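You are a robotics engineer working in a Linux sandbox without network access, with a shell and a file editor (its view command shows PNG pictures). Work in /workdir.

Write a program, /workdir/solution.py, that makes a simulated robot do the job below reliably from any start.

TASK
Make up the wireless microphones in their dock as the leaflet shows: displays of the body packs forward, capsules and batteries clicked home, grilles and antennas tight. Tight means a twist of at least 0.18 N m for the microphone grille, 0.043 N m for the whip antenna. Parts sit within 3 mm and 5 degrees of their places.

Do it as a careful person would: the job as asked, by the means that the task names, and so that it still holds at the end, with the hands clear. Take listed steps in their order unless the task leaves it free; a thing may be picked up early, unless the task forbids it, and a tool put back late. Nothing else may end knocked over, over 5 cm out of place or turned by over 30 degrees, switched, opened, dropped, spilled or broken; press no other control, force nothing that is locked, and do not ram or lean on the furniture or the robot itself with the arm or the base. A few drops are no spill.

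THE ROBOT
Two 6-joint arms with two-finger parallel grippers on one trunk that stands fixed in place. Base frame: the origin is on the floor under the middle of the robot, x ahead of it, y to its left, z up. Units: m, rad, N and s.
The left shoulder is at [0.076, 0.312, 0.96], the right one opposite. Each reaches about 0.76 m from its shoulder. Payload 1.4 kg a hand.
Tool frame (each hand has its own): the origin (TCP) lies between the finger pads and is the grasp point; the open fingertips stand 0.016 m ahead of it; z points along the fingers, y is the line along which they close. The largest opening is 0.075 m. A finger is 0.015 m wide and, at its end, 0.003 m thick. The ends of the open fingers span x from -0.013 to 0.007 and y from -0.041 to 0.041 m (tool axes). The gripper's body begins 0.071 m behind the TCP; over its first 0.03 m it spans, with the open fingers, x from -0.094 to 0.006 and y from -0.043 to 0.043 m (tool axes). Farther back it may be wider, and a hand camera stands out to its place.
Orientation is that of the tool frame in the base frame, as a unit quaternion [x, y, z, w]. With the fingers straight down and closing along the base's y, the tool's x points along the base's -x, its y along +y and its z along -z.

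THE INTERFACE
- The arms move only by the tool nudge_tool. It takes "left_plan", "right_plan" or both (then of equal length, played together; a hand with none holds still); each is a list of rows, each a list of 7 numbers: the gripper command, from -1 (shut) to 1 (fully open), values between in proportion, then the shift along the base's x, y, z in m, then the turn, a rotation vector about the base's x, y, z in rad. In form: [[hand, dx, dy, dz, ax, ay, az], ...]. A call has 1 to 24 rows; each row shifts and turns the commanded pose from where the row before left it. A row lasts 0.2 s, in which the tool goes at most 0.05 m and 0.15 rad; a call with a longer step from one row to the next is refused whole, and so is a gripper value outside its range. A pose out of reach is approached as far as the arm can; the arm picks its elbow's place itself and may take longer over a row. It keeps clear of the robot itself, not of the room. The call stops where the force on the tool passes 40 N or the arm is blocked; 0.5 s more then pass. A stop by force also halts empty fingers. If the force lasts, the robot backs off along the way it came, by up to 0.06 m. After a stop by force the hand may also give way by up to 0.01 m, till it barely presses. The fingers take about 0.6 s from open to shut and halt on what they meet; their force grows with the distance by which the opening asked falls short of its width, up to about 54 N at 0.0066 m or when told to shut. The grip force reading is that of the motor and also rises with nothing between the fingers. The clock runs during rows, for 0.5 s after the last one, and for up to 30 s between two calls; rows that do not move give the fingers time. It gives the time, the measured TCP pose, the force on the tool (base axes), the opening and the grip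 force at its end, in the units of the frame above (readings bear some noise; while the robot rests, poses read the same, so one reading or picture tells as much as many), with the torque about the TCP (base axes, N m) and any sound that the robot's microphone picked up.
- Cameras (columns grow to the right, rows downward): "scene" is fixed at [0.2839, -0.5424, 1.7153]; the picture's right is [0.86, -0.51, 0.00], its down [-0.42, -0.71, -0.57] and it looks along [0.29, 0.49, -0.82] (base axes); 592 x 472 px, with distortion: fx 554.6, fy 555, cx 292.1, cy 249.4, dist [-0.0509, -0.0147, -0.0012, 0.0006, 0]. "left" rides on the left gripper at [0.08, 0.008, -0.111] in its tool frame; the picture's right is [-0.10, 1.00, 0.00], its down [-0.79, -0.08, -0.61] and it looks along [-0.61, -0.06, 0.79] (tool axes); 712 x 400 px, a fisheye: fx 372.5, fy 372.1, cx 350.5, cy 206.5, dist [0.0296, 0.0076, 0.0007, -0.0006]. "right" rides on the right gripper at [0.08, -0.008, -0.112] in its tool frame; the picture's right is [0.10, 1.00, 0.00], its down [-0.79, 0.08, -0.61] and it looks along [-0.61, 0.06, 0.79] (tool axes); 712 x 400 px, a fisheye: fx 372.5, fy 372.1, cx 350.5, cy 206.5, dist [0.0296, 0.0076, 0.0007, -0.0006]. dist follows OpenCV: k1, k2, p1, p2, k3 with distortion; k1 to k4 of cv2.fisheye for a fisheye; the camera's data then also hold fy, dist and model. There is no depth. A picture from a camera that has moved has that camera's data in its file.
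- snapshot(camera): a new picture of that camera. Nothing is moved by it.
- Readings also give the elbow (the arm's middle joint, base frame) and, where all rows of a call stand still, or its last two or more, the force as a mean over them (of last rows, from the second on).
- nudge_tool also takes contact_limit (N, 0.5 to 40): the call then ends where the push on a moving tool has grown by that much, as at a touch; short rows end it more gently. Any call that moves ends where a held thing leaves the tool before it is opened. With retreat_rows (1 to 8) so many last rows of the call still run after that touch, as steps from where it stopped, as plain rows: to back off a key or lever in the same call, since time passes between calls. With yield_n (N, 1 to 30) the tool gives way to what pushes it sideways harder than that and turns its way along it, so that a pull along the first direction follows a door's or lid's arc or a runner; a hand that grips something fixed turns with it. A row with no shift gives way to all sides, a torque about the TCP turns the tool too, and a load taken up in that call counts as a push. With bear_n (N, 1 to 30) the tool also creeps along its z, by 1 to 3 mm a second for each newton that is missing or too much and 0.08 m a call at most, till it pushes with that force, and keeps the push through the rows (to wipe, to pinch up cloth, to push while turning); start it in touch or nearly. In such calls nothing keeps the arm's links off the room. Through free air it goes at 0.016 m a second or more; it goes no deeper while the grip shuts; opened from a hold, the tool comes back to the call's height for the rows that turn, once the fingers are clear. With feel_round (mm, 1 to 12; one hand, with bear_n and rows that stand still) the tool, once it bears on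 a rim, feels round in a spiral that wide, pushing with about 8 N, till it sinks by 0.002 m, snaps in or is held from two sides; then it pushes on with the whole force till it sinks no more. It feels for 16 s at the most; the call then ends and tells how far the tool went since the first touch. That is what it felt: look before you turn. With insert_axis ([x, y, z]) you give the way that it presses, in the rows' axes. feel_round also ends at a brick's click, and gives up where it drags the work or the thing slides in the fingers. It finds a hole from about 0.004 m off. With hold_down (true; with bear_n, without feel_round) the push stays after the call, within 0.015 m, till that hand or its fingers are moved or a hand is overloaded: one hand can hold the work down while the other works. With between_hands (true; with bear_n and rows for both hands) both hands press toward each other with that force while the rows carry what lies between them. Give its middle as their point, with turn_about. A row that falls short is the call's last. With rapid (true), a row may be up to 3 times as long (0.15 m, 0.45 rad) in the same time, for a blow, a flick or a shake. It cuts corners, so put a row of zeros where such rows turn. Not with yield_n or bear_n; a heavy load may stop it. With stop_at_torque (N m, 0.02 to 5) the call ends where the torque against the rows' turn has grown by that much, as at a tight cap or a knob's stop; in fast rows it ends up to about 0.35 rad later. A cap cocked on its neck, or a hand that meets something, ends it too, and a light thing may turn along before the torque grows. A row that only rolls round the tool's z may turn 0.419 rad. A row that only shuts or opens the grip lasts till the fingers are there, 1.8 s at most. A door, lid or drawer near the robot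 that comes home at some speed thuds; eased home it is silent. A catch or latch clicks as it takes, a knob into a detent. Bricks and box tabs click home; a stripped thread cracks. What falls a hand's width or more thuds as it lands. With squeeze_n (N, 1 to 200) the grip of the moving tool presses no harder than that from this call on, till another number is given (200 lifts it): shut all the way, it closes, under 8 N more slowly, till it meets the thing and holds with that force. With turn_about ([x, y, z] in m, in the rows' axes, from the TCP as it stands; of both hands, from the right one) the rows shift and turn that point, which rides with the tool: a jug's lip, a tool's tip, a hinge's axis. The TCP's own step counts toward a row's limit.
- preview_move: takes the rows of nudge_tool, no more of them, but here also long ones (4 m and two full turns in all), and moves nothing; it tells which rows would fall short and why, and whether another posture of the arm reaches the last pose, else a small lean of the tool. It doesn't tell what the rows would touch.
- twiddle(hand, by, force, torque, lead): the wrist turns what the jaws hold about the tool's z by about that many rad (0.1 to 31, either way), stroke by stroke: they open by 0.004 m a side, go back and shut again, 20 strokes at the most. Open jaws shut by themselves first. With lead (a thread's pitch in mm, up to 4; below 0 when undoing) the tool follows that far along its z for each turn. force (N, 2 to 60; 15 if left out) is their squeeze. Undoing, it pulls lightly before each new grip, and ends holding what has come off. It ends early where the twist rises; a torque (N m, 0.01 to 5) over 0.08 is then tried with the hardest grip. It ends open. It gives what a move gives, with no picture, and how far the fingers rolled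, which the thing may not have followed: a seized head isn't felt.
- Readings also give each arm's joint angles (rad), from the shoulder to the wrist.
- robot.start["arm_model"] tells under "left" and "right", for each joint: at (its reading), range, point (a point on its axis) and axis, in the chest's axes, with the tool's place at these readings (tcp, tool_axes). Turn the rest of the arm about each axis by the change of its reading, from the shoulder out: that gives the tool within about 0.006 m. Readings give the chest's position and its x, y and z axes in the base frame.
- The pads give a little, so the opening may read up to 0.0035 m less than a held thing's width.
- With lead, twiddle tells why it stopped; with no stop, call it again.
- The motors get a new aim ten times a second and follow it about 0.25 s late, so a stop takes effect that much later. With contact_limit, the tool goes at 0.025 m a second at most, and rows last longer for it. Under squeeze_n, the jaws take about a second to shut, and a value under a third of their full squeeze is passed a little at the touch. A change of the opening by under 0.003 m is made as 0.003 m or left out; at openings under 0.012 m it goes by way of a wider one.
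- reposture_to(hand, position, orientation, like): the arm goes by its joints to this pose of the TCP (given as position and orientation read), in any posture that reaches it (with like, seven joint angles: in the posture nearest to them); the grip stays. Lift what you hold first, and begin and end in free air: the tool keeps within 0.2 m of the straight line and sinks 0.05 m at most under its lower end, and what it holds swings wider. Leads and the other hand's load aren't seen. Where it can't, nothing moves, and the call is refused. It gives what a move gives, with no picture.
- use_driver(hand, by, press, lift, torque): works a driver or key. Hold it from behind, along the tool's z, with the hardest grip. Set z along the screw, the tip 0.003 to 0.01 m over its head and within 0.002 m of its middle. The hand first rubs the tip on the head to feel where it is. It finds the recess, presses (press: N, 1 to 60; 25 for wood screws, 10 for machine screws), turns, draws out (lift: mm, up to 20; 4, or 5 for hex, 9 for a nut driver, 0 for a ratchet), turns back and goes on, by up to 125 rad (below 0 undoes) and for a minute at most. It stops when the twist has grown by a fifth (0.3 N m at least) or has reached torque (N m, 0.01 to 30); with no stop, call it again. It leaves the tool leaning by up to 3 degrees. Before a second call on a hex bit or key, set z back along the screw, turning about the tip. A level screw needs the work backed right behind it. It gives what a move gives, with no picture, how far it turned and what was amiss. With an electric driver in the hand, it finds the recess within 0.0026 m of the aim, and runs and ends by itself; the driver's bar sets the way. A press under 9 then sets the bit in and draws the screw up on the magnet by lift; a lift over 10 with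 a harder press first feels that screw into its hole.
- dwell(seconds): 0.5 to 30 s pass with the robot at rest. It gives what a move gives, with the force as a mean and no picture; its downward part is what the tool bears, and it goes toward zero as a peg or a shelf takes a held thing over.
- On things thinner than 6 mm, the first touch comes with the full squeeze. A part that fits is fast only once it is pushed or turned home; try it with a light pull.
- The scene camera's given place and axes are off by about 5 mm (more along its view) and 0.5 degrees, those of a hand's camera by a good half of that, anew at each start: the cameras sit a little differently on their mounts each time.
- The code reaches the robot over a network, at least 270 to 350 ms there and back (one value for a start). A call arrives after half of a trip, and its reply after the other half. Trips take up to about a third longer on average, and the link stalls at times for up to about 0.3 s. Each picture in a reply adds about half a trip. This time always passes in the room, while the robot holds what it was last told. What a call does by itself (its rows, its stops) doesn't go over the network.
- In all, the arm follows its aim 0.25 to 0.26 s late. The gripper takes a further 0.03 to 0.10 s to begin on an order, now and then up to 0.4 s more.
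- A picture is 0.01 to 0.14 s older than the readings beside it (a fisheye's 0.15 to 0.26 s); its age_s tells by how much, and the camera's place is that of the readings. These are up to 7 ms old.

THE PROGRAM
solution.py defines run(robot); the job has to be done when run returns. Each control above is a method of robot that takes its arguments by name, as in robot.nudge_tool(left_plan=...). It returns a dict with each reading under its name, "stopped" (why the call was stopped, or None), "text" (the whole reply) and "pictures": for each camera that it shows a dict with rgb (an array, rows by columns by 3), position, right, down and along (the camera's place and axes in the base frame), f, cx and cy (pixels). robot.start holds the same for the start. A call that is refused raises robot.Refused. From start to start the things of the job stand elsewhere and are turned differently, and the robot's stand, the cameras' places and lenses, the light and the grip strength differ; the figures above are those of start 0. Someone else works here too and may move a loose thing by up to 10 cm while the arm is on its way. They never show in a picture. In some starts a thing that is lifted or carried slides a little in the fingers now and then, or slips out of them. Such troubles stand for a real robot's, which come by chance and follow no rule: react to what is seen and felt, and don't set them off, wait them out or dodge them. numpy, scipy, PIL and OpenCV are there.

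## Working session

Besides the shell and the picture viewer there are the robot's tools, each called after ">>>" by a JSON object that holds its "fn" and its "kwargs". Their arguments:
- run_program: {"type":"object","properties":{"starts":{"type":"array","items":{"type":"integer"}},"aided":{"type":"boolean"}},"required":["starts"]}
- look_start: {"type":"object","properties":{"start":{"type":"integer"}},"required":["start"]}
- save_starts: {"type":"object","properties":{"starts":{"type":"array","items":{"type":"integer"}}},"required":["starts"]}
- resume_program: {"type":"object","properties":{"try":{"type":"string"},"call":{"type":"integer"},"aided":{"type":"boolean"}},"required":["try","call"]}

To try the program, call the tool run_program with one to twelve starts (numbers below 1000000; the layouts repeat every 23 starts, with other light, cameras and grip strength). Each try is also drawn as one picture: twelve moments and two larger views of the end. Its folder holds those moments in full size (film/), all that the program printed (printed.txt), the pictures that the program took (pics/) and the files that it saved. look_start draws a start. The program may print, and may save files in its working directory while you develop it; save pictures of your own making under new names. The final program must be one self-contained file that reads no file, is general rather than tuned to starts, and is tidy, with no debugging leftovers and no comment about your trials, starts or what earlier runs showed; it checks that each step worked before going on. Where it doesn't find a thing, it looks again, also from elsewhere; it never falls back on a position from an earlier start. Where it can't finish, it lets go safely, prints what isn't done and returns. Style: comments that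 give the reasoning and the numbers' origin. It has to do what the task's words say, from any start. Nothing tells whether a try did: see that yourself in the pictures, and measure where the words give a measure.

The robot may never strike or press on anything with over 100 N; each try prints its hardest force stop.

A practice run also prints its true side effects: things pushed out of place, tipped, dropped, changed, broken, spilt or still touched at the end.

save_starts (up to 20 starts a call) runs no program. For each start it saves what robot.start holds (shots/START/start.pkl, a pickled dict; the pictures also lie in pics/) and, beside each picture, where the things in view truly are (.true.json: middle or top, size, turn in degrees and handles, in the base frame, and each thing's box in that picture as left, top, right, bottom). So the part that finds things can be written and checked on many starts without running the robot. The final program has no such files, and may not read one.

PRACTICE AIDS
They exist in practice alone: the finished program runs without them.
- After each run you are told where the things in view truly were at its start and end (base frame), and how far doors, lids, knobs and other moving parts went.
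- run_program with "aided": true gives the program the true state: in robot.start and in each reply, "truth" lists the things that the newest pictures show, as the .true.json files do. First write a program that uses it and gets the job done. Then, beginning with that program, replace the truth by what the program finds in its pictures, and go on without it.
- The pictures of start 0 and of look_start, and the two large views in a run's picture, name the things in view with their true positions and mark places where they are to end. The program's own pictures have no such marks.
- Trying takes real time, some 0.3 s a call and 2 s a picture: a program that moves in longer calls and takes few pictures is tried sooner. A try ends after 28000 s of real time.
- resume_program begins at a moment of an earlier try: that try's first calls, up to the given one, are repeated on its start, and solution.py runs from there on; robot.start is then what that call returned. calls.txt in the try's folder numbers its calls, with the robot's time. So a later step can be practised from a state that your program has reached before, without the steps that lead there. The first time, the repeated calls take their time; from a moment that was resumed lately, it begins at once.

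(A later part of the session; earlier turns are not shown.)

View /workdir/shots/20/pics/000_scene.png

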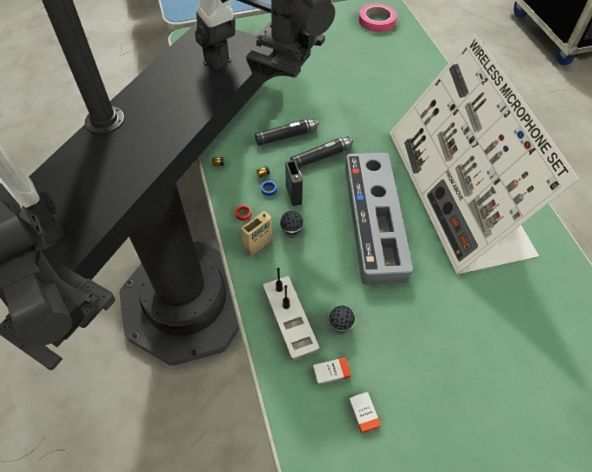

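```bash
cd /workdir && export OPENBLAS_NUM_THREADS=1 PYTHONPATH=$PYTHONPATH:dev; python3 - <<'E'
import json
for L in (20,15):
  d=json.load(open(f'shots/{L}/pics/000_scene.true.json'))
  d=d if isinstance(d,list) else d.get('things',d)
  for t in d:
    if 'capsule' in str(t.get('name')) : print(L,t)
E
cat dev/fnd.py | head -50; cat dev/t22.py | head -30
```

```text
20 {'name': 'microphone capsule', 'centre': [0.185, 0.094, 0.752], 'size': [0.02, 0.02, 0.026], 'yaw': -147.0, 'tilt': 90, 'foot_top_z': [0.742, 0.762], 'box': [212, 157, 224, 167]}
20 {'name': 'microphone capsule', 'centre': [0.295, 0.118, 0.752], 'size': [0.02, 0.02, 0.026], 'yaw': -123.0, 'tilt': 90, 'foot_top_z': [0.742, 0.762], 'box': [256, 166, 270, 178]}
15 {'name': 'microphone capsule', 'centre': [0.202, -0.064, 0.752], 'size': [0.02, 0.02, 0.026], 'yaw': 176.0, 'tilt': 90, 'foot_top_z': [0.742, 0.762], 'box': [201, 190, 215, 202]}
15 {'name': 'microphone capsule', 'centre': [0.467, 0.017, 0.752], 'size': [0.02, 0.02, 0.026], 'yaw': 92.0, 'tilt': 90, 'foot_top_z': [0.742, 0.762]}
# offline survey replay: python3 dev/fnd.py [-v] starts...
from offline import *
G=load(); globals().update(G)
import builtins,time; print=builtins.print
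class Replay:
    def __init__(s,n):
        old=glob.glob(f'/workdir/runs/*_start{n}/survey.pkl')
        if old: s.start,s.out=pickle.load(open(old[-1],'rb'))
        else:
            d=sorted(glob.glob(f'/workdir/runs/*_start{n}'))[0 if int(n)!=40 and int(n)!=49 else -1]; s.start,log=read_log(d); s.out=[]; last=s.start
            for _,name,kw,r,look in log:
                if name!='snapshot': last=r
                elif len(s.out)<10: s.out.append(dict(camera=kw['camera'],picture=pickle.load(open(f'{d}/ov/{look:03d}.pkl','rb'))['picture'],reply=last,lean=[np.zeros(6)]*2))
        s.truth=Fake(int(n)%23).truth
    def snapshot(s,camera): return {'pictures':{camera:s.now['picture']}}
def errors(w,truth):
    """per thing error after the best rigid alignment in the plane"""
    pairs=[]
    for t in w.things:
        c=[x for x in truth if TRUE_SHAPES.get(x['name']) is t.shape]
        if c: pairs.append((t,min(c,key=lambda x:np.linalg.norm(x['centre']-t.middle))))
    if not pairs: return []
    P=np.array([t.middle[:2] for t,_ in pairs]); Q=np.array([x['centre'][:2] for _,x in pairs]); ok=np.linalg.norm(P-Q,axis=1)<.04
    if ok.sum()>=3:
        a=(P-P[ok].mean(0))@[1,1j]; b=(Q-Q[ok].mean(0))@[1,1j]; r=np.sum((b*a.conj())[ok]); r/=abs(r); e=abs(a*r-b); dy=np.angle(r)
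    else: e=np.linalg.norm(P-Q,axis=1); dy=0
    out=[]
    for (t,x),d in zip(pairs,e):
        flag=''
        if t.shape in (DOCK,HOLDER,BLACK_PACK,BEIGE_PACK):
            y=wrap(np.arctan2(t.T[1,0],t.T[0,0])+dy-x['yaw']*DEG)/DEG
            if t.shape is HOLDER: y=(y+90)%180-90
            if abs(y)>4: flag+=' yaw%+.0f'%y
        if t.shape is HANDLE:
            y=wrap(np.arctan2(t.T[1,2],t.T[0,2])+dy-(x['yaw']+90)*DEG)/DEG
            if abs(y)>4: flag+=' yaw%+.0f'%y
        tilt=angle_between(t.T[:3,2],UP)/DEG
        if abs(tilt-x['tilt'])>15 or abs(t.middle[2]-x['centre'][2])>.005: flag+=' tilt%.0f/%.0f'%(tilt,x['tilt'])
        out.append((t,d*1e3,flag))
    return out
def draw(w,view):
    im=view.rgb.copy()
    bodies=[(t.shape,t.T) for t in w.things]
    if bodies:
        e=Edges(view,bodies+[b for a in w.arms for b in a.bodies()],range(len(bodies)),2.)
        if len(e.owner):
            for u in view.project(e.points(bodies)): cv2.circle(im,(int(u[0]*8),int(u[1]*8)),4,(255,0,255),-1,cv2.LINE_8,3)
    return cv2.resize(im,(640,360),interpolation=cv2.INTER_AREA)
def replay(n,verbose=False,hook=None):
    r=Replay(n); w=World(r); ims=[]; t0=time.process_time()
# t22.py START shape-name: per look, rating/polish of the true-place guess(es); crops -> view/a.png
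from fnd import *
n,name=sys.argv[1:3]; ims=[]
def hook(w,seen,o):
    v=w.view; c=Canvas(v); cam={a.side:a.camera for a in w.arms}.get(o['camera'],w.scene); w.hide_robot(c,cam)
    if w.bare.sum()<100: return
    c.keep_to(CELLS[w.bare][:,:2])
    for t in w.things:
        if not t.name.startswith(name): c.paint(t.shape,t.T)
    T=[x for x in w.robot.truth if TRUE_SHAPES.get(x['name']) and TRUE_SHAPES[x['name']].name.startswith(name)]; shape=TRUE_SHAPES[T[0]['name']]
    P={tuple(x['centre'][:2]) for x in T}; th=Thing(Estimate(),shape); w.lost.append(th)
    G=w.guesses(c,th,CELLS[w.bare][:,:2]); w.lost.remove(th)
    for p in sorted(P):
        px=v.project(np.array([*p,T[0]['centre'][2]]))
        if not v.shows(px,5): continue
        g=[x for x in G if np.linalg.norm(place(x[1],shape.centre)[:2]-p)<.012+.15*shape.radius]
        s=''
        for odds,TT,par in g[:3]:
            r=Rating._make(a[0] for a in c.rate(shape,TT[None])); e=Estimate(); tr_=Frame(e,None,TT,spread_of(.4,.7) if par else RESTING*4,shape)
            _,ln,ag=fit_edges(v,Frame(e,None,v.T,np.zeros(6)),[tr_],w.screens(v,[t for t in w.things if t.shape is shape]))
            s+=' [z%.0f ev%.0f/%.0f sh%.1f m%.2f | %.0f/%.2f free%.2f]'%(TT[2,2],*r[:4],ln[0],ag[0],c.stands_free(shape,tr_.T))
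        if o['camera']!='x': print(len(ims),o['camera'][0],p,s)
        R=int(max(1.3*shape.radius/v.grain(np.array([*p,.76])),14)); im=cv2.getRectSubPix(v.rgb,(2*R,2*R),tuple(map(float,px))); ims.append(cv2.putText(cv2.resize(im,(160,160),interpolation=cv2.INTER_CUBIC),str(len(ims)),(2,14),0,.5,(255,0,255),2))
    print('   have',[(t.middle[:2]*1e3).round().tolist()+[round(t.T[2,2])] for t in w.all(shape)])
replay(n,hook=hook)
while len(ims)%8: ims.append(0*ims[0])
cv2.imwrite('view/a.png',np.vstack([np.hstack(ims[i:i+8]) for i in range(0,len(ims),8)])[...,::-1])
```

View /workdir/shots/15/pics/000_scene.png

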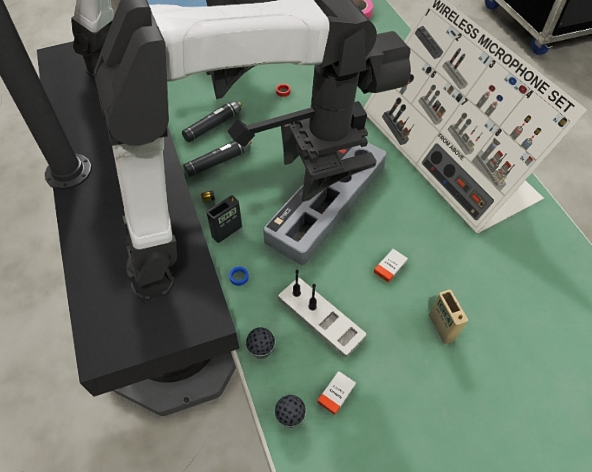

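```bash
cd /workdir && export OPENBLAS_NUM_THREADS=1 PYTHONPATH=$PYTHONPATH:dev; cat > dev/t41.py <<'E'
# t41.py L first [-s]: for the seat's loose parts, grasps grouped by the set of things that block them
from dry import *
from collections import Counter
stub(); S.v=True
L,first=int(sys.argv[1]),int(sys.argv[2])
job,w=surveyed(L); S.w,S.log,S.hidden,S.rng=w,[],{},np.random.default_rng(0)
for seat in job.seats[1:first]:
    ts=sorted(job.loose(seat),key=lambda t:(Station(w,t,t.T).check().cost.min()==NO,np.linalg.norm(t.middle-seat.at(0)[:3,3]))); seat_it(w,seat,ts[0])
seat=job.seats[first]; print(seat.name)
for thing in job.loose(seat):
  for opt in ({'gap':RELEASE_GAP},{'gap':SKEW_GAP,'skews':SKEWS}):
    st=Station(w,thing,thing.T,**opt); best={}
    for i,arm in enumerate(w.arms):
        v,g=np.nonzero(np.isfinite(st.cost[i]))
        for k0 in range(0,len(v),300):
          vv,gg=v[k0:k0+300],g[k0:k0+300]; R={}
          for s in range(3):
            q=st.q[i,s,vv,gg]; p,th=w.skin(arm,arm.frames(q),st.opening[gg])
            r={'table':(p[...,2]-TABLE_Z-th).min(1)-.0007,'self':w.self_room(arm,q,st.opening[gg],(arm.partner.home,WIDEST))}
            for t in w.things:
                if not(t is thing and s==2): n='OWN' if t is thing else t.name; r[n]=np.minimum(r.get(n,1),nearest(p,th,[(t.shape,t.T)]))
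            for n in r: R[n]=np.minimum(R.get(n,1),r[n])
          for k in range(len(vv)):
            key=tuple(n for n in R if R[n][k]<.0005); worst=min(R[n][k] for n in R); T=arm.tool(st.q[i,0,vv[k],gg[k]])
            if key not in best or worst>best[key][0]: best[key]=(worst,arm.side,(T[:3,2]).round(2),(st.q[i,0,vv[k],gg[k]]/DEG).round(),[round(R[n][k]*1e3) for n in key])
    print(thing.name,(thing.middle*1e3).round(),list(opt))
    for key in sorted(best,key=lambda k:(len(k),-best[k][0]))[:7]: print('  ',key,*best[key][1:])
E
python3 dev/t41.py 15 4; python3 dev/t41.py 15 6
```

```text
CH2 blue ring
blue ring [ 210. -268.  748.] ['gap']
   ('self',) right [-0.1  0.2 -1. ] [-18.  14. 156.  17.  10.  56.] [-27]
   ('self', 'antenna') right [-0.2  0.5 -0.9] [-23.  30. 143.  28.  17.  38.] [-19, -7]
   ('self', 'grille') right [-0.1  0.5 -0.9] [-27.  28. 147.  24.  19.  43.] [-20, -10]
   ('self', 'dock') left [-0.5 -0.6 -0.6] [-66.  71.  51.  37. -46.  56.] [-21, -12]
   ('self', 'black pack') right [-0.1 -0.5 -0.9] [ 43.  32. 138.  33. -17. -29.] [-23, -18]
   ('table', 'dock') right [-0.7 -0.1 -0.7] [ 10.  53. 113.  57.   1.   3.] [-17, -27]
   ('table', 'self') right [-0.1  0.2 -1. ] [-18.  14. 156.  16.  10.  56.] [0, -27]
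blue ring [ 210. -268.  748.] ['gap', 'skews']
   ('self',) right [-0.1  0.2 -1. ] [-16.  15. 155.  18.  10.  52.] [-31]
   ('self', 'antenna') right [-0.3  0.4 -0.9] [-20.  31. 141.  30.  16.  35.] [-19, -4]
   ('self', 'black pack') left [-0.5 -0.6 -0.6] [-66.  67.  60.  27. -43.  49.] [-25, -3]
   ('self', 'dock') left [-0.6 -0.5 -0.6] [-65.  77.  38.  49. -48.  63.] [-19, -26]
   ('table', 'dock') right [-0.6 -0.4 -0.7] [ 23.  52. 114.  57.  -8.  -5.] [-14, -29]
   ('self', 'grille') right [-0.1  0.5 -0.9] [-29.  27. 150.  22.  20.  46.] [-30, -6]
   ('table', 'self') right [-0.1  0.2 -1. ] [-16.  15. 155.  17.  10.  52.] [0, -31]
CH2 capsule
capsule [206. -61. 752.] ['gap']
   ('table',) right [-0.7 -0.  -0.7] [41. 60. 92. 64. 26. 31.] [-13]
   ('self',) left [-0.5 -0.  -0.9] [-53.  64.  70.  69. -24. -51.] [-13]
   ('table', 'self') left [-0.5 -0.  -0.9] [-53.  64.  71.  68. -24. -51.] [-1, -16]
   ('self', 'black pack') left [ 0. -0. -1.] [-70.  48.  87.  47.  -0.  17.] [-34, -5]
   ('table', 'self', 'black pack') right [-0.   0.8 -0.6] [ 42.  26. 169. -60.  38. -33.] [-6, -38, -15]
capsule [206. -61. 752.] ['gap', 'skews']
   ('table',) left [-0.5 -0.5 -0.7] [-44.  50. 112.  22. -45. -92.] [-13]
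   ('self',) left [-0.3 -0.4 -0.9] [-49.  43. 113.  25. -30. -97.] [-13]
   ('table', 'self') left [-0.3 -0.6 -0.7] [ -45.   44.  129.   -5.  -43. -114.] [-13, -3]
   ('table', 'dock') right [-0.7  0.2 -0.7] [ 37.  55. 102.  54.  31.  41.] [-13, 0]
   ('self', 'black pack') right [-0.3  0.4 -0.9] [ 34.  28. 144.   5.  29.  93.] [-24, -16]
   ('self', 'dock') right [-0.5  0.4 -0.8] [ 44.  24. 136.  21.  39. -93.] [-44, -1]
   ('table', 'dock', 'black pack') right [-0.5  0.5 -0.7] [ 29.  44. 127.  24.  41.  66.] [-13, -9, -13]
```

```bash
cd /workdir && export OPENBLAS_NUM_THREADS=1 PYTHONPATH=$PYTHONPATH:dev; sed -i 's/^TILTS = np.r_\[-165:0:15, 0:30:10,/TILTS = np.r_[-165:-40:15, -39:-29:3, -20:30:10,/' src/f_plan.py; grep -n "^TILTS" src/f_plan.py; dev/build.sh dev/full.py; python3 dev/t41.py 15 4 | head -9; python3 dev/t41.py 15 6 | head -5;  python3 dev/t41.py 15 8 | head -7; grep -n "def things_from_truth" -A22 dev/dbg.py
```

```text
8:TILTS = np.r_[-165:-40:15, -39:-29:3, -20:30:10, 30:80:5, 80:130:10, 135:181:15] * DEG
CH2 blue ring
blue ring [ 210. -268.  748.] ['gap']
   ('self',) right [-0.1  0.3 -0.9] [-21.  18. 154.  19.  14.  51.] [-24]
   ('dock',) right [-0.5 -0.3 -0.8] [ 25.  43. 123.  48.  -8.  -9.] [-26]
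   ('self', 'antenna') right [-0.2  0.5 -0.9] [-23.  30. 143.  28.  17.  38.] [-19, -7]
   ('self', 'grille') right [-0.1  0.5 -0.9] [-27.  28. 147.  24.  19.  43.] [-20, -10]
   ('self', 'dock') left [-0.5 -0.6 -0.6] [-66.  71.  51.  37. -46.  56.] [-21, -12]
   ('table', 'dock') right [-0.5 -0.4 -0.8] [ 25.  47. 120.  50.  -9.  -8.] [-4, -23]
   ('self', 'black pack') right [-0.1 -0.5 -0.9] [ 43.  32. 138.  33. -17. -29.] [-23, -18]
CH2 capsule
capsule [206. -61. 752.] ['gap']
   ('table',) right [-0.7 -0.  -0.7] [41. 60. 92. 64. 26. 31.] [-13]
   ('self',) left [-0.5 -0.  -0.9] [-53.  64.  70.  69. -24. -51.] [-13]
   ('table', 'self') left [-0.5 -0.  -0.9] [-53.  64.  71.  68. -24. -51.] [-1, -16]
CH2 grille
grille [ 211. -551.  770.] ['gap']
   () right [-0.1 -0.1 -1. ] [-63.  21. 130.  21. -11.  55.] []
   ('self',) right [ 0.   0.2 -1. ] [-68.  35. 111.  40.   2.  31.] [0]
   ('table',) right [ 0.9  0.  -0.5] [-88.  26. 139.  13.  58. -89.] [-1]
   ('battery',) right [-0.7 -0.3 -0.7] [-34.  50. 106.  51. -38. -46.] [-2]
   ('antenna',) right [-0.4 -0.6 -0.7] [-42.  21. 137.  15. -48.  84.] [-7]
15:def things_from_truth(world, truth):
16-    for t in truth:
17-        shape = TRUE_SHAPES.get(t['name'])
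18-        if shape and not any(x.shape is shape and np.linalg.norm(x.middle[:2] - t['centre'][:2]) < .02 + .1*(x.shape is LEAFLET) for x in world.things):
19-            x = next(x for x in world.lost if x.shape is shape); world.lost.remove(x); world.things.append(x); x.rest_on(None, true_pose(t), RESTING)
20-def overlay(view, bodies, count, scale=2):
21-    im = cv2.resize(view.rgb, None, fx=scale, fy=scale, interpolation=cv2.INTER_CUBIC)
22-    e = Edges(view, bodies, range(count), 2.5)
23-    if len(e.owner):
24-        for u in (view.project(e.points(bodies)) + 0.5) * scale - 0.5:
25-            cv2.circle(im, (int(round(u[0] * 8)), int(round(u[1] * 8))), 5, (255, 255, 0), -1, cv2.LINE_8, 3)
26-    return im[::-1, ::-1] if view.fisheye else im
27-LIVE = not os.path.exists('NOTES.md')
28-class Spy:
29-    """Wraps the robot: logs calls."""
30-    def __init__(s, robot):
31-        s.r = robot; s.start = robot.start; s.Refused = robot.Refused; s.n = 0; s.truth = robot.start.get('truth'); s.t = 0
32-        if LIVE: s.f = open('log.pkl', 'wb'); pickle.dump(s.start, s.f)
33-    def __getattr__(s, name):
34-        def call(**kw):
35-            if LIVE and s.t > CAP[0]: raise SystemExit('time cap')
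36-            r = getattr(s.r, name)(**kw); s.n += 1
37-            if name == 'preview_move':
```

```bash
cd /workdir && export OPENBLAS_NUM_THREADS=1 PYTHONPATH=$PYTHONPATH:dev; python3 - <<'E'
from ed import *
edit('src/f_plan.py',("TILTS = np.r_[-165:-40:15, -39:-29:3, -20:30:10, 30:80:5, 80:130:10, 135:181:15] * DEG",
"# Right by the robot's shelf the hand has to lean backward, and 37 degrees is as far as the table lets it.\nTILTS = np.r_[-165:0:15, 0:30:10, 30:80:5, 80:130:10, 135:181:15, -127, -53, -37, 127] * DEG"))
import pickle,numpy as np
from dry import *
# correct the cached L20 capsule, which the stored survey saw upright
p='dev/cache/20.pkl'; c=list(pickle.load(open(p,'rb')))
for i,(n,T,on) in enumerate(c[4]):
    if n=='capsule' and T[2,2]>.9: c[4][i]=(n,resting(CAPSULE,lying(10),(0.183,0.093),-57*DEG),on); print('fixed')
pickle.dump(tuple(c),open(p,'wb'))
E
dev/build.sh dev/full.py; python3 dev/t41.py 15 6 | head -4; python3 dev/t41.py 20 6 | head -4; (timeout 200 python3 -u dev/dry.py -v -s3 15 > /tmp/d15.txt 2>&1 &) ; timeout 200 python3 -u dev/dry.py -v -s5 20 > /tmp/d20.txt 2>&1; for f in 15 20; do grep -v "weight\|strokes" /tmp/d$f.txt | sed 's/\(inf \)\{3,\}/inf.. /g' | uniq | head -40 | cut -c1-200; echo; done
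```

```text
fixed
CH2 capsule
capsule [206. -61. 752.] ['gap']
   ('self',) right [-0.6 -0.  -0.8] [42. 53. 98. 57. 22. 35.] [-7]
   ('table',) right [-0.7 -0.  -0.7] [41. 60. 92. 64. 26. 31.] [-13]
CH2 capsule
capsule [183.  93. 752.] ['gap']
   ('self',) right [-0.3  0.5 -0.8] [ 52.  41. 122.   6.  35. 112.] [-22]
   ('table', 'self') right [-0.4  0.6 -0.7] [ 50.  45. 124.  -4.  44. 113.] [-13, -12]
== CH1 red ring  t=0
  legs [('left', 50, 2, 1.0, 1.3)]
== CH2 blue ring  t=47
  drag dock 26 0.04 [inf.. inf]
  drag dock 26 0.07 [7.4 4.6 2.6 inf 4.7 inf.. 1.9 2.1 1.8 1.9 1.8 2.  1.8 3.5]
  drag right tilt 0 roll 66 [ 425.9 -175.8  773.1] [ 35.  -60.6   0. ] [ 32.6 -59.    0.   -0.   -0.   91.2] -
HIT dock -3 at 1/2 in go<drag<<genexpr><make_way
   dragged [-0.3  1.7 -0.   0.1  0.6  2.6]
   now [-0.  0. -0. -0.  0.  0.] -
  legs [('right', -37, 2, 1.8, 1.5)]
== CH1 capsule  t=143
  legs [('left', -75, 2, 0.4, 1.6), ('left', 80, 2, 1.6, 1.6)]
  legs [('left', 80, 2, 0.4, 1.6)]
== CH2 capsule  t=250
  relocate capsule {'gap': 0.026000000000000002, 'skews': array([-0.8, -0.5, -0.3,  0.3,  0.5,  0.8])} 2.127772148823496
  legs [('left', -105, 2, 0.4, 1.6), ('left', 80, 2, 1.6, 1.5)]
  legs [('left', 80, 2, 0.4, 1.5)]
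== CH1 grille  t=375
  legs [('right', 30, 0, 0.7, 1.1)]
== CH2 grille  t=673
  relocate antenna {} 0.9931427711434967
CH2 grille: the antenna lay askew in the hand
== CH2 grille  t=713

== CH1 capsule  t=0
  legs [('left', 90, 2, 0.7, 2.2)]
== CH2 capsule  t=72
  drag capsule 4 0.08 []
  drag capsule 4 0.14 []
  drag capsule 4 0.2 []
  drag capsule 4 0.26 []
  drag capsule 4 0.08 []
  drag capsule 4 0.14 []
  drag capsule 4 0.08 []
  drag capsule 4 0.14 []
  drag capsule 4 0.08 []
  drag capsule 4 0.14 []
  drag capsule 4 0.08 []
  drag capsule 4 0.14 []
  drag capsule 4 0.08 []
  drag capsule 4 0.14 []
  drag capsule 4 0.08 []
  drag capsule 4 0.14 []
  drag capsule 4 0.08 []
  drag capsule 4 0.14 []
  drag capsule 4 0.08 []
  drag capsule 4 0.14 []
  drag capsule 4 0.08 []
  drag capsule 4 0.14 []
  drag capsule 4 0.08 []
  drag capsule 4 0.14 []
  drag capsule 4 0.08 []
  drag capsule 4 0.14 []
  drag capsule 4 0.08 []
  drag capsule 4 0.14 []
  drag capsule 4 0.08 []
  drag capsule 4 0.14 []
  drag capsule 4 0.08 []
  drag capsule 4 0.14 []
  drag capsule 4 0.08 []
  drag capsule 4 0.14 []
  drag capsule 4 0.08 []
  drag capsule 4 0.14 []
  drag capsule 4 0.08 []
```

```bash
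cd /workdir && pkill -f dev/dry.py; grep -l "pv.pkl" dev/*.py; cat $(grep -l "pv.pkl" dev/x*.py | tail -1); ls runs/*/pv.pkl; tail -12 /tmp/d15.txt | cut -c1-200; cat $(grep -l "pv.pkl" dev/t*.py | tail -1) | head -40
```

```text
dev/t26.py
dev/t27.py
dev/x15.py
def run(robot):
    spy = Spy(robot); w = World(spy); L, R = w.arms; rng = np.random.default_rng(int(abs(robot.start['left_position'][0]) * 1e4))
    for a in w.arms: a.follow([a.home]); a.open_to(0.05)
    def rows_to(a, T, n):
        q = joints_for(a.side, T); Ts = [a.aim] + [tool_at(a.side, a.command + (q - a.command) * k / n) for k in range(1, n + 1)]
        return [[a.grip, *gap(b, c)] for c, b in zip(Ts, Ts[1:])]
    def sample(a, c):
        while True:
            p = c + rng.normal(size=3) * 0.06; h = np.arctan2(*(p - BASE[a.side])[1::-1]) + rng.uniform(-1, 1)
            T = shift(p) @ leaning(h, rng.uniform(0, 115) * DEG) @ rot_z(rng.uniform(-1.7, 1.7) * (rng.random() < .4))
            if joint_room(joints_for(a.side, T)) > .1: return T
            c = c + rng.normal(size=3) * .003
    def room(a, T, Tp):
        q = joints_for(a.side, T)
        return w.room(a, q, .05, partner=(joints_for(a.partner.side, Tp), .05)), joint_room(q)
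    out, t0 = [], time.time()
    while time.time() - t0 < 600:
        a = w.arms[rng.integers(2)]; b = a.partner; trunk = rng.random() < .12
        c = np.array([rng.uniform(.35, .62), rng.uniform(-.2, .2), rng.uniform(.88, 1.05)])
        if trunk: c = np.array([rng.uniform(.12, .25), rng.uniform(0, .5) * (1 if a is L else -1), rng.uniform(.8, 1.0)])
        Tb = b.aim if trunk else sample(b, c); T = sample(a, c); d = unit(rng.normal(size=3) + (np.array([1., 0, .5]) if trunk else unit(BASE[a.side] - c)))
        s = np.arange(0, .2, .01); r, j = room(a, shift(s[:, None] * d) @ T, Tb)
        clear = np.nonzero(r > .029)[0]
        if not len(clear) or r[0] > 0 or clear[0] + 2 >= len(s) or j[:clear[0] + 3].min() < .05: continue
        far = s[clear[0] + 2]; S = shift(far * d) @ T; n = 12; still = [[0.333] + [0.] * 6] * 4
        plans = {b.side + '_plan': rows_to(b, Tb, 4) + still + still[:1] * n, a.side + '_plan': still + rows_to(a, S, 4) + [[a.grip, *(-d * far / n), 0, 0, 0]] * n}
        try: text = robot.preview_move(**plans)['text']
        except robot.Refused as e: text = 'REFUSED %s' % e
        out.append((a.side, S, -d * far / n, Tb, trunk, text))
        if 0: builtins.print(text[:500])
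    pickle.dump(out, open('pv.pkl', 'wb')); builtins.print(len(out))
runs/044_start0/pv.pkl
   weight capsule [0.3]
  legs [('left', 80, 2, 0.4, 1.5)]
   weight capsule [0.3]
== CH1 grille  t=375
  legs [('right', 30, 0, 0.7, 1.1)]
   weight grille [0.3]
   strokes right tilt 40 cost 2.3 [310. 410. 360.]
== CH2 grille  t=673
  relocate antenna {} 0.9931427711434967
   weight antenna [0.3]
CH2 grille: the antenna lay askew in the hand
== CH2 grille  t=713
from offline import *
G=load(); globals().update(G); import builtins,re; print=builtins.print
D=[x for f in sorted(glob.glob('runs/04[45]_*/pv.pkl')) for x in pickle.load(open(f,'rb'))]
rows=[]
for side,S,d,Tb,trunk,t in D:
    other='left' if side=='right' else 'right'
    m=re.search(r'(\w+) hand would fall short.*?\(row (\d+): (.*?); short by ([\d.]+) m and ([\d.]+)',t)
    if not m or m[1]!=side or int(m[2])<=8 or ('body' in m[3])!=trunk: continue
    p=d*(int(m[2])-8)-unit(d)*float(m[4]); rows.append((side,joints_for(side,shift(p)@S),joints_for(other,Tb),trunk))
w=World(Fake(17)); arms={a.side:a for a in w.arms}
def balls(self,q):
    shoulder, elbow, pitch, wrist, tool = self.frames(q, True); cam=self.mount[:3,3]
    parts=[(tool,cam-0.010*self.mount[:3,2],.024)]+[(tool,(x,cam[1],-.112),.012) for x in (.02,.04,.06)]+[(tool,(-.044,0,z),.034) for z in (-.115,-.15)]
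    parts+=[(wrist,(x,0,0),.036) for x in (0,-.036,-.073)]+[(pitch,(0,0,.037),.036),(pitch,(0,0,0),.052)]
    parts+=[(elbow,(-.045*(1-z/.26),0,z),.045) for z in np.linspace(0,FOREARM,8)[:-1]]+[(shoulder,(0,0,z),.065) for z in np.linspace(0,UPPER_ARM,5)[:-1]]
    return np.array([place(f,p) for f,p,r in parts]),np.array([r for f,p,r in parts])
out=[]
for side,q,qp,trunk in rows:
    a=arms[side]; b=a.partner; o=np.array([0,.025,0]); hand=np.vstack([FINGER_SKINS[0]-o,FINGER_SKINS[1]+o,PALM_SKIN])
    c,r=balls(a,q); c2,r2=balls(b,qp); pts=np.vstack([place(tool_at(side,q),hand),c]); thick=np.r_[np.clip(0.06*np.linalg.norm(hand,axis=1)-0.001,0,0.005),r]
    if trunk:
        d=TRUNK.distance(pts[:-4])-thick[:-4]; out.append((1,d.min(),max(d.argmin()-len(hand),-1),-2)); continue
    d1=np.linalg.norm(pts[:,None]-c2,axis=-1)-r2-thick[:,None]; d2=np.min([s.distance(place(inverse(T),pts)) for s,T in b.bodies(qp,.05,True)],0)-thick
    i,j=np.unravel_index(d1.argmin(),d1.shape)
    out.append((0,d1.min(),max(i-len(hand),-1),j) if d1.min()<d2.min() else (0,d2.min(),max(d2.argmin()-len(hand),-1),-1))
out=np.array(out); P=[0,1,5,25,50,75,95,99,100]
for tr in (0,1):
    o=out[out[:,0]==tr]; print('trunk' if tr else 'arm',len(o),np.percentile(o[:,1],P)*1e3)
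    for k in range(-1,24):
        m=(o[:,2]==k)|(o[:,3]==k)
        if m.sum()>2: print('  part',k,m.sum(),np.percentile(o[m,1],[0,10,50,90,100])*1e3)
```

```bash
cd /workdir && cat > dev/x17.py <<'E'
def run(robot):
    spy = Spy(robot); w = World(spy); rng = np.random.default_rng(5)
    for a in w.arms: a.follow([a.home]); a.open_to(0.04)
    def rows_to(a, T, n):
        q = joints_for(a.side, T); Ts = [a.aim] + [tool_at(a.side, a.command + (q - a.command) * k / n) for k in range(1, n + 1)]
        return [[a.grip, *gap(b, c)] for c, b in zip(Ts, Ts[1:])]
    out, t0 = [], time.time()
    while time.time() - t0 < 150:
        a = w.arms[rng.integers(2)]
        T = shift(.15, rng.uniform(-.2, .55) * MIRROR[a.side][0], rng.uniform(.74, .80)) @ leaning(rng.uniform(0, 6.28), rng.uniform(-38, 47) * DEG)
        s = np.arange(0, .15, .01); q = joints_for(a.side, shift(s, 0, 0) @ T)
        p, th = w.skin(a, a.frames(q, True), .04); r = (TRUNK.distance(p[:, :-4]) - th[:-4]).min(1)
        clear, deep = np.nonzero(r > .04)[0], np.nonzero(r < -.012)[0]
        if not len(clear) or clear[0] > 11 or r[0] > .02: continue
        lo = deep[-1] if len(deep) else 0
        if lo >= clear[0] or joint_room(q[lo:clear[0] + 1]).min() < .06: continue
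        S = shift(s[clear[0]], 0, 0) @ T; d = np.array([s[lo] - s[clear[0]], 0, 0]) / 12
        try: text = robot.preview_move(**{a.side + '_plan': rows_to(a, S, 8) + [[a.grip, *d, 0, 0, 0]] * 12})['text']
        except robot.Refused as e: text = 'REFUSED %s' % e
        out.append((a.side, S, d, None, True, text))
    pickle.dump(out, open('pv.pkl', 'wb')); builtins.print(len(out))
E
dev/build.sh dev/x17.py
```

```text
(no output)
```

>>> {"fn": "run_program", "kwargs": {"starts": [20], "aided": true}}

```text
start 20: the program ran to its end; ended at 254 s after 714 calls; force stops 0; side effects: none; picture: runs/048_start20/film.png
truly, at the start (base frame, m): charging dock middle [0.581, 0.122, 0.765], turned -58.0 degrees; microphone handle middle [0.392, 0.238, 0.758], turned -35.0 degrees; red channel ring middle [0.316, -0.004, 0.748], turned -78.0 degrees; microphone handle middle [0.284, 0.257, 0.758], turned -41.0 degrees; blue channel ring middle [0.331, 0.084, 0.748], turned 136.0 degrees; black body pack middle [0.39, 0.1, 0.786], turned -46.0 degrees; beige body pack middle [0.386, -0.058, 0.786], turned 72.0 degrees; microphone capsule middle [0.185, 0.094, 0.752], turned -147.0 degrees; microphone grille middle [0.625, -0.144, 0.77], turned 108.0 degrees; microphone capsule middle [0.295, 0.118, 0.752], turned -123.0 degrees; microphone grille middle [0.433, 0.007, 0.77], turned 132.0 degrees; whip antenna middle [0.484, -0.137, 0.788], turned -40.0 degrees; slim battery middle [0.736, -0.276, 0.749], turned 46.0 degrees; whip antenna middle [0.515, -0.163, 0.788], turned -40.0 degrees; slim battery middle [0.651, -0.237, 0.749], turned 133.0 degrees; parts holder middle [0.531, -0.177, 0.75], turned -40.0 degrees
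truly, at the end (base frame, m): charging dock middle [0.581, 0.122, 0.765], turned -58.0 degrees; microphone handle middle [0.392, 0.238, 0.758], turned -35.0 degrees; red channel ring middle [0.316, -0.004, 0.748], turned -78.0 degrees; microphone handle middle [0.284, 0.257, 0.758], turned -41.0 degrees; blue channel ring middle [0.331, 0.084, 0.748], turned 136.0 degrees; black body pack middle [0.39, 0.1, 0.786], turned -46.0 degrees; beige body pack middle [0.386, -0.058, 0.786], turned 72.0 degrees; microphone capsule middle [0.185, 0.094, 0.752], turned -147.0 degrees; microphone grille middle [0.625, -0.144, 0.77], turned 108.0 degrees; microphone capsule middle [0.295, 0.118, 0.752], turned -123.0 degrees; microphone grille middle [0.433, 0.007, 0.77], turned 132.0 degrees; whip antenna middle [0.484, -0.137, 0.788], turned -40.0 degrees; slim battery middle [0.736, -0.276, 0.749], turned 46.0 degrees; whip antenna middle [0.515, -0.163, 0.788], turned -40.0 degrees; slim battery middle [0.651, -0.237, 0.749], turned 133.0 degrees
708
```

```bash
cd /workdir && export OPENBLAS_NUM_THREADS=1 PYTHONPATH=$PYTHONPATH:dev; dev/build.sh dev/full.py; cat > dev/t42.py <<'E'
from offline import *
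G=load(); globals().update(G); import builtins,re; print=builtins.print
from collections import Counter
D=pickle.load(open('runs/048_start20/pv.pkl','rb')); w=World(Fake(20)); arms={a.side:a for a in w.arms}; rows=[]; C=Counter()
for side,S,d,Tb,trunk,t in D:
    m=re.search(r'(\w+) hand would fall short.*?\(row (\d+): (.*?); short by ([\d.]+) m and ([\d.]+)',t)
    C[m[3] if m else None]+=1
    if m and (int(m[2])<=8 or 'body' not in m[3]): C['early']+=1; continue
    p=d*(int(m[2])-8)-unit(d)*float(m[4]) if m else d*12
    a=arms[side]; T=shift(p)@S; q=joints_for(side,T); P,th=w.skin(a,a.frames(q[None],True),.04); r=TRUNK.distance(P[0,:-4])-th[:-4]; k=r.argmin(); nh=len(th)-21
    rows.append((bool(m),r[k],max(k-nh,-1),*P[0,k],*place(inverse(T),P[0,k]),th[k]))
print(C); R=np.array(rows)
for k in range(-1,18):
    for hit in (1,0):
        m=(R[:,2]==k)&(R[:,0]==hit)
        if m.sum()>2: print(k,hit,m.sum(),np.percentile(R[m,1],[0,10,50,90,100])*1e3)
m=(R[:,2]==-1)&(R[:,0]==1)
for r in R[m][np.argsort(R[m,1])][::max(1,m.sum()//14)]: print((r[1]*1e3).round(),(r[3:]*1e3).round())
E
python3 dev/t42.py
```

```text
Counter({"the arm would meet the robot's body": 520, None: 188})
-1 1 342 [-16.9  -5.2  -0.4   4.7  14.6]
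-1 0 53 [-19.2 -16.  -12.1  12.1  19.5]
0 1 143 [-15.7  -9.4  -1.2   9.9  22.9]
0 0 119 [-21.6 -19.6 -15.1  -1.3  19.9]
2 0 8 [-20.8 -16.1 -10.5  -6.3  -2.5]
3 1 30 [-11.   -6.7   0.3  12.1  19.1]
3 0 7 [-19.7 -18.4 -13.7   1.9   2. ]
-17.0 [148. 448. 865.   6. -45. -81.   5.]
-6.0 [ 159. -409.  887.  -74.  -45.  -60.    5.]
-4.0 [161.   4. 884. -94.  45. -60.   5.]
-3.0 [ 159.  441.  848.    6.   45. -101.    5.]
-3.0 [ 162. -188.  892.    6.   45. -101.    5.]
-2.0 [ 163.  226.  885.    6.   45. -101.    5.]
-1.0 [ 164.  269.  851.  -14.  -45. -101.    5.]
-1.0 [163. 279. 854.   6. -45. -60.   4.]
-0.0 [ 164. -257.  848.  -14.  -45. -101.    5.]
0.0 [ 165. -189.  861.    6.   45. -101.    5.]
1.0 [ 166.  257.  856.    6.   45. -101.    5.]
2.0 [ 167.  -73.  864.    6.   45. -101.    5.]
3.0 [ 168. -323.  852.  -34.   45. -101.    5.]
6.0 [167.  88. 844.   6. -45. -60.   4.]
12.0 [ 174. -181.  841.    6.   45. -101.    5.]
```

```bash
cd /workdir && export OPENBLAS_NUM_THREADS=1 PYTHONPATH=$PYTHONPATH:dev; cat > dev/t42.py <<'E'
from offline import *
G=load(); globals().update(G); import builtins,re; print=builtins.print
w=World(Fake(20)); arms={a.side:a for a in w.arms}
for f,o in (('runs/044_start0/pv.pkl',.05),('runs/048_start20/pv.pkl',.04)):
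  rows=[]
  for side,S,d,Tb,trunk,t in pickle.load(open(f,'rb')):
    m=re.search(r'(\w+) hand would fall short.*?\(row (\d+): (.*?); short by ([\d.]+) m and ([\d.]+)',t)
    if not trunk or not m or int(m[2])<=8 or 'body' not in m[3]: continue
    p=d*(int(m[2])-8)-unit(d)*float(m[4])
    a=arms[side]; T=shift(p)@S; q=joints_for(side,T); P,th=w.skin(a,a.frames(q[None],True),o); r=TRUNK.distance(P[0,:-4])-th[:-4]; k=r.argmin(); nh=len(th)-21
    rows.append((r[k],max(k-nh,-1),*P[0,k],*r[nh:nh+12]))
  R=np.array(rows); print(f,len(R),np.percentile(R[:,0],[0,10,50,75,90,95,99,100])*1e3)
  for r in R[np.argsort(-R[:,0])][:12]: print((r[0]*1e3).round(),int(r[1]),(r[2:5]*1e3).round(),(r[5:]*1e3).round().astype(int))
E
python3 dev/t42.py
```

```text
runs/044_start0/pv.pkl 6 [-43.3 -34.4  -6.3   1.9   7.3   9.1  10.5  10.9]
11.0 0 [  95. -363.  997.] [ 11  83  64  46 121 121 122 157 194 133 135 118]
4.0 -1 [ 161. -173.  906.] [ 20  67  59  50  77 106 107 137 159 113 111 179]
-4.0 -1 [157. -33. 898.] [ 70  69  69  72  64  88  98 123 150 122 134 194]
-9.0 -1 [153. 334. 886.] [ 28  50  43  40  59  54  54  89 126  68  76 126]
-26.0 -1 [130. 101. 875.] [ 36  63  59  55  61  94 108 118 131 144 141 192]
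-43.0 0 [120. 417. 871.] [-43   3 -13 -29  37  38  41  70 103  64  77 190]
runs/048_start20/pv.pkl 520 [-16.9  -7.5  -0.5   1.8   6.9  10.8  15.8  22.9]
23.0 0 [ 172. -125.  943.] [ 23  50  36  27  82 101 108 126 146 118 119 140]
19.0 3 [ 178. -352.  926.] [ 22  40  26  19  76  92  99 127 158 124 136 192]
18.0 0 [168.   7. 940.] [ 18  45  30  20  79  96 103 125 149 116 119 169]
18.0 0 [180. 209. 935.] [ 18  53  39  27  75  93  99 123 148 119 128 197]
17.0 0 [ 169. -134.  938.] [ 17  46  32  22  78  95 102 120 139 110 111 137]
16.0 0 [ 182. -143.  931.] [ 16  51  37  25  69  85  91 111 133 107 114 179]
16.0 0 [166.  -2. 937.] [ 16  38  25  16  69  84  89 114 139 101 105 175]
15.0 -1 [176. 409. 842.] [ 21  35  22  17  69  84  91 118 147 116 129 193]
14.0 0 [172. -51. 934.] [ 14  46  32  20  76  95 102 124 146 110 109 160]
14.0 -1 [176. 418. 842.] [ 15  41  28  19  67  82  88 113 138 109 119 195]
14.0 -1 [144. 448. 831.] [ 32  17  18  27  25  23  26  56  87  25  15 186]
13.0 3 [176.  52. 919.] [ 15  38  23  13  74  91  98 117 138 111 115 147]
```

```bash
cd /workdir && export OPENBLAS_NUM_THREADS=1 PYTHONPATH=$PYTHONPATH:dev; python3 - <<'E'
from ed import *
edit('src/e_world.py',("by 5 mm between the arms, by 25 mm from the trunk.","by 5 mm between the arms, and from the trunk\n        by 8 mm with the hand and up to 25 mm with the thick links."),
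("            thick, theirs = thick + as_read * (0.005 + arm.reserve), arm.partner.frames(partner[0], as_read)\n",
 "            thick, more = thick + as_read * (0.005 + arm.reserve), as_read * np.minimum(0.6 * thick, 0.02)\n            theirs = arm.partner.frames(partner[0], as_read)\n"),
("thick[:-4] + as_read * 0.02, [(TRUNK","(thick + more)[:-4], [(TRUNK"))
E
dev/build.sh dev/full.py; python3 dev/t41.py 15 4 | grep -A3 "ring \["; python3 dev/t41.py 15 6 | grep -A3 "capsule \["; python3 dev/t41.py 20 6 | grep -A3 "capsule \["; python3 dev/t22.py 66 capsule | tail -12
```

```text
blue ring [ 210. -268.  748.] ['gap']
   ('self',) right [-0.   0.3 -1. ] [-21.  11. 160.  14.  11.  63.] [-12]
   ('dock',) right [-0.5 -0.3 -0.8] [ 20.  45. 121.  50.  -5.  -4.] [-26]
   ('self', 'black pack') left [-0.4 -0.6 -0.6] [-67.  64.  67.  19. -40.  42.] [-7, -3]
--
blue ring [ 210. -268.  748.] ['gap', 'skews']
   ('self',) right [-0.1  0.2 -1. ] [-19.  13. 158.  15.  11.  59.] [-16]
   ('self', 'black pack') left [-0.5 -0.6 -0.6] [-66.  67.  60.  27. -43.  49.] [-8, -3]
   ('self', 'grille') right [-0.1  0.5 -0.9] [-29.  27. 150.  22.  20.  46.] [-12, -6]
capsule [206. -61. 752.] ['gap']
   ('self',) right [-0.6 -0.  -0.8] [42. 53. 98. 57. 22. 35.] [0]
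   ('table',) right [-0.7 -0.  -0.7] [41. 60. 92. 64. 26. 31.] [-13]
   ('table', 'self') right [-0.6 -0.  -0.8] [42. 53. 99. 56. 22. 35.] [-1, -3]
--
capsule [206. -61. 752.] ['gap', 'skews']
   () left [-0.3 -0.5 -0.8] [ -48.   40.  128.    2.  -35. -115.] []
   ('self',) right [-0.5 -0.3 -0.8] [52. 60. 84. 69. 11. 17.] [0]
   ('table',) left [-0.4 -0.4 -0.8] [-48.  46. 113.  22. -37. -96.] [-1]
capsule [183.  93. 752.] ['gap']
   ('self',) left [-0.3  0.5 -0.8] [-60.  57.  89.  67.  -1.  -0.] [-9]
   ('table',) right [-0.4  0.6 -0.6] [ 49.  48. 124.  -9.  49. 114.] [-23]
   ('table', 'self') right [-0.3  0.5 -0.8] [ 51.  43. 123.   1.  39. 112.] [-3, -8]
--
capsule [183.  93. 752.] ['gap', 'skews']
   ('self',) right [-0.5  0.3 -0.8] [52. 55. 91. 45. 36. 75.] [-4]
   ('table',) right [-0.5  0.5 -0.7] [ 49.  52. 107.  22.  47.  91.] [-13]
   ('table', 'self') right [-0.5  0.4 -0.8] [ 50.  49. 107.  24.  42.  92.] [-3, -2]
   have [[182.0, 94.0, 1], [296.0, 119.0, 0]]
   have [[181.0, 93.0, 1], [296.0, 118.0, 0]]
   register 118 of 147, 5 of 9, doubt 27
   have [[183.0, 93.0, 1], [297.0, 117.0, 0]]
7 r (0.185, 0.094) 
8 r (0.295, 0.118) 
   have [[182.0, 93.0, 1], [297.0, 118.0, 0]]
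9 r (0.185, 0.094)  [z0 ev63/245 sh1.0 m0.71 | 37/0.92 free0.47] [z0 ev85/240 sh1.0 m0.81 | 36/0.22 free0.31] [z1 ev17/170 sh1.0 m0.52 | 34/0.40 free0.57]
10 r (0.295, 0.118)  [z0 ev92/222 sh1.0 m0.67 | 31/0.44 free0.85] [z1 ev87/163 sh1.0 m0.87 | 28/0.61 free0.99] [z1 ev81/157 sh1.0 m0.87 | 30/0.79 free1.00]
   have [[296.0, 118.0, 0]]
   have [[296.0, 118.0, 0]]
66 30s rms 0.9 lost ['leaflet', 'capsule'] off []
```

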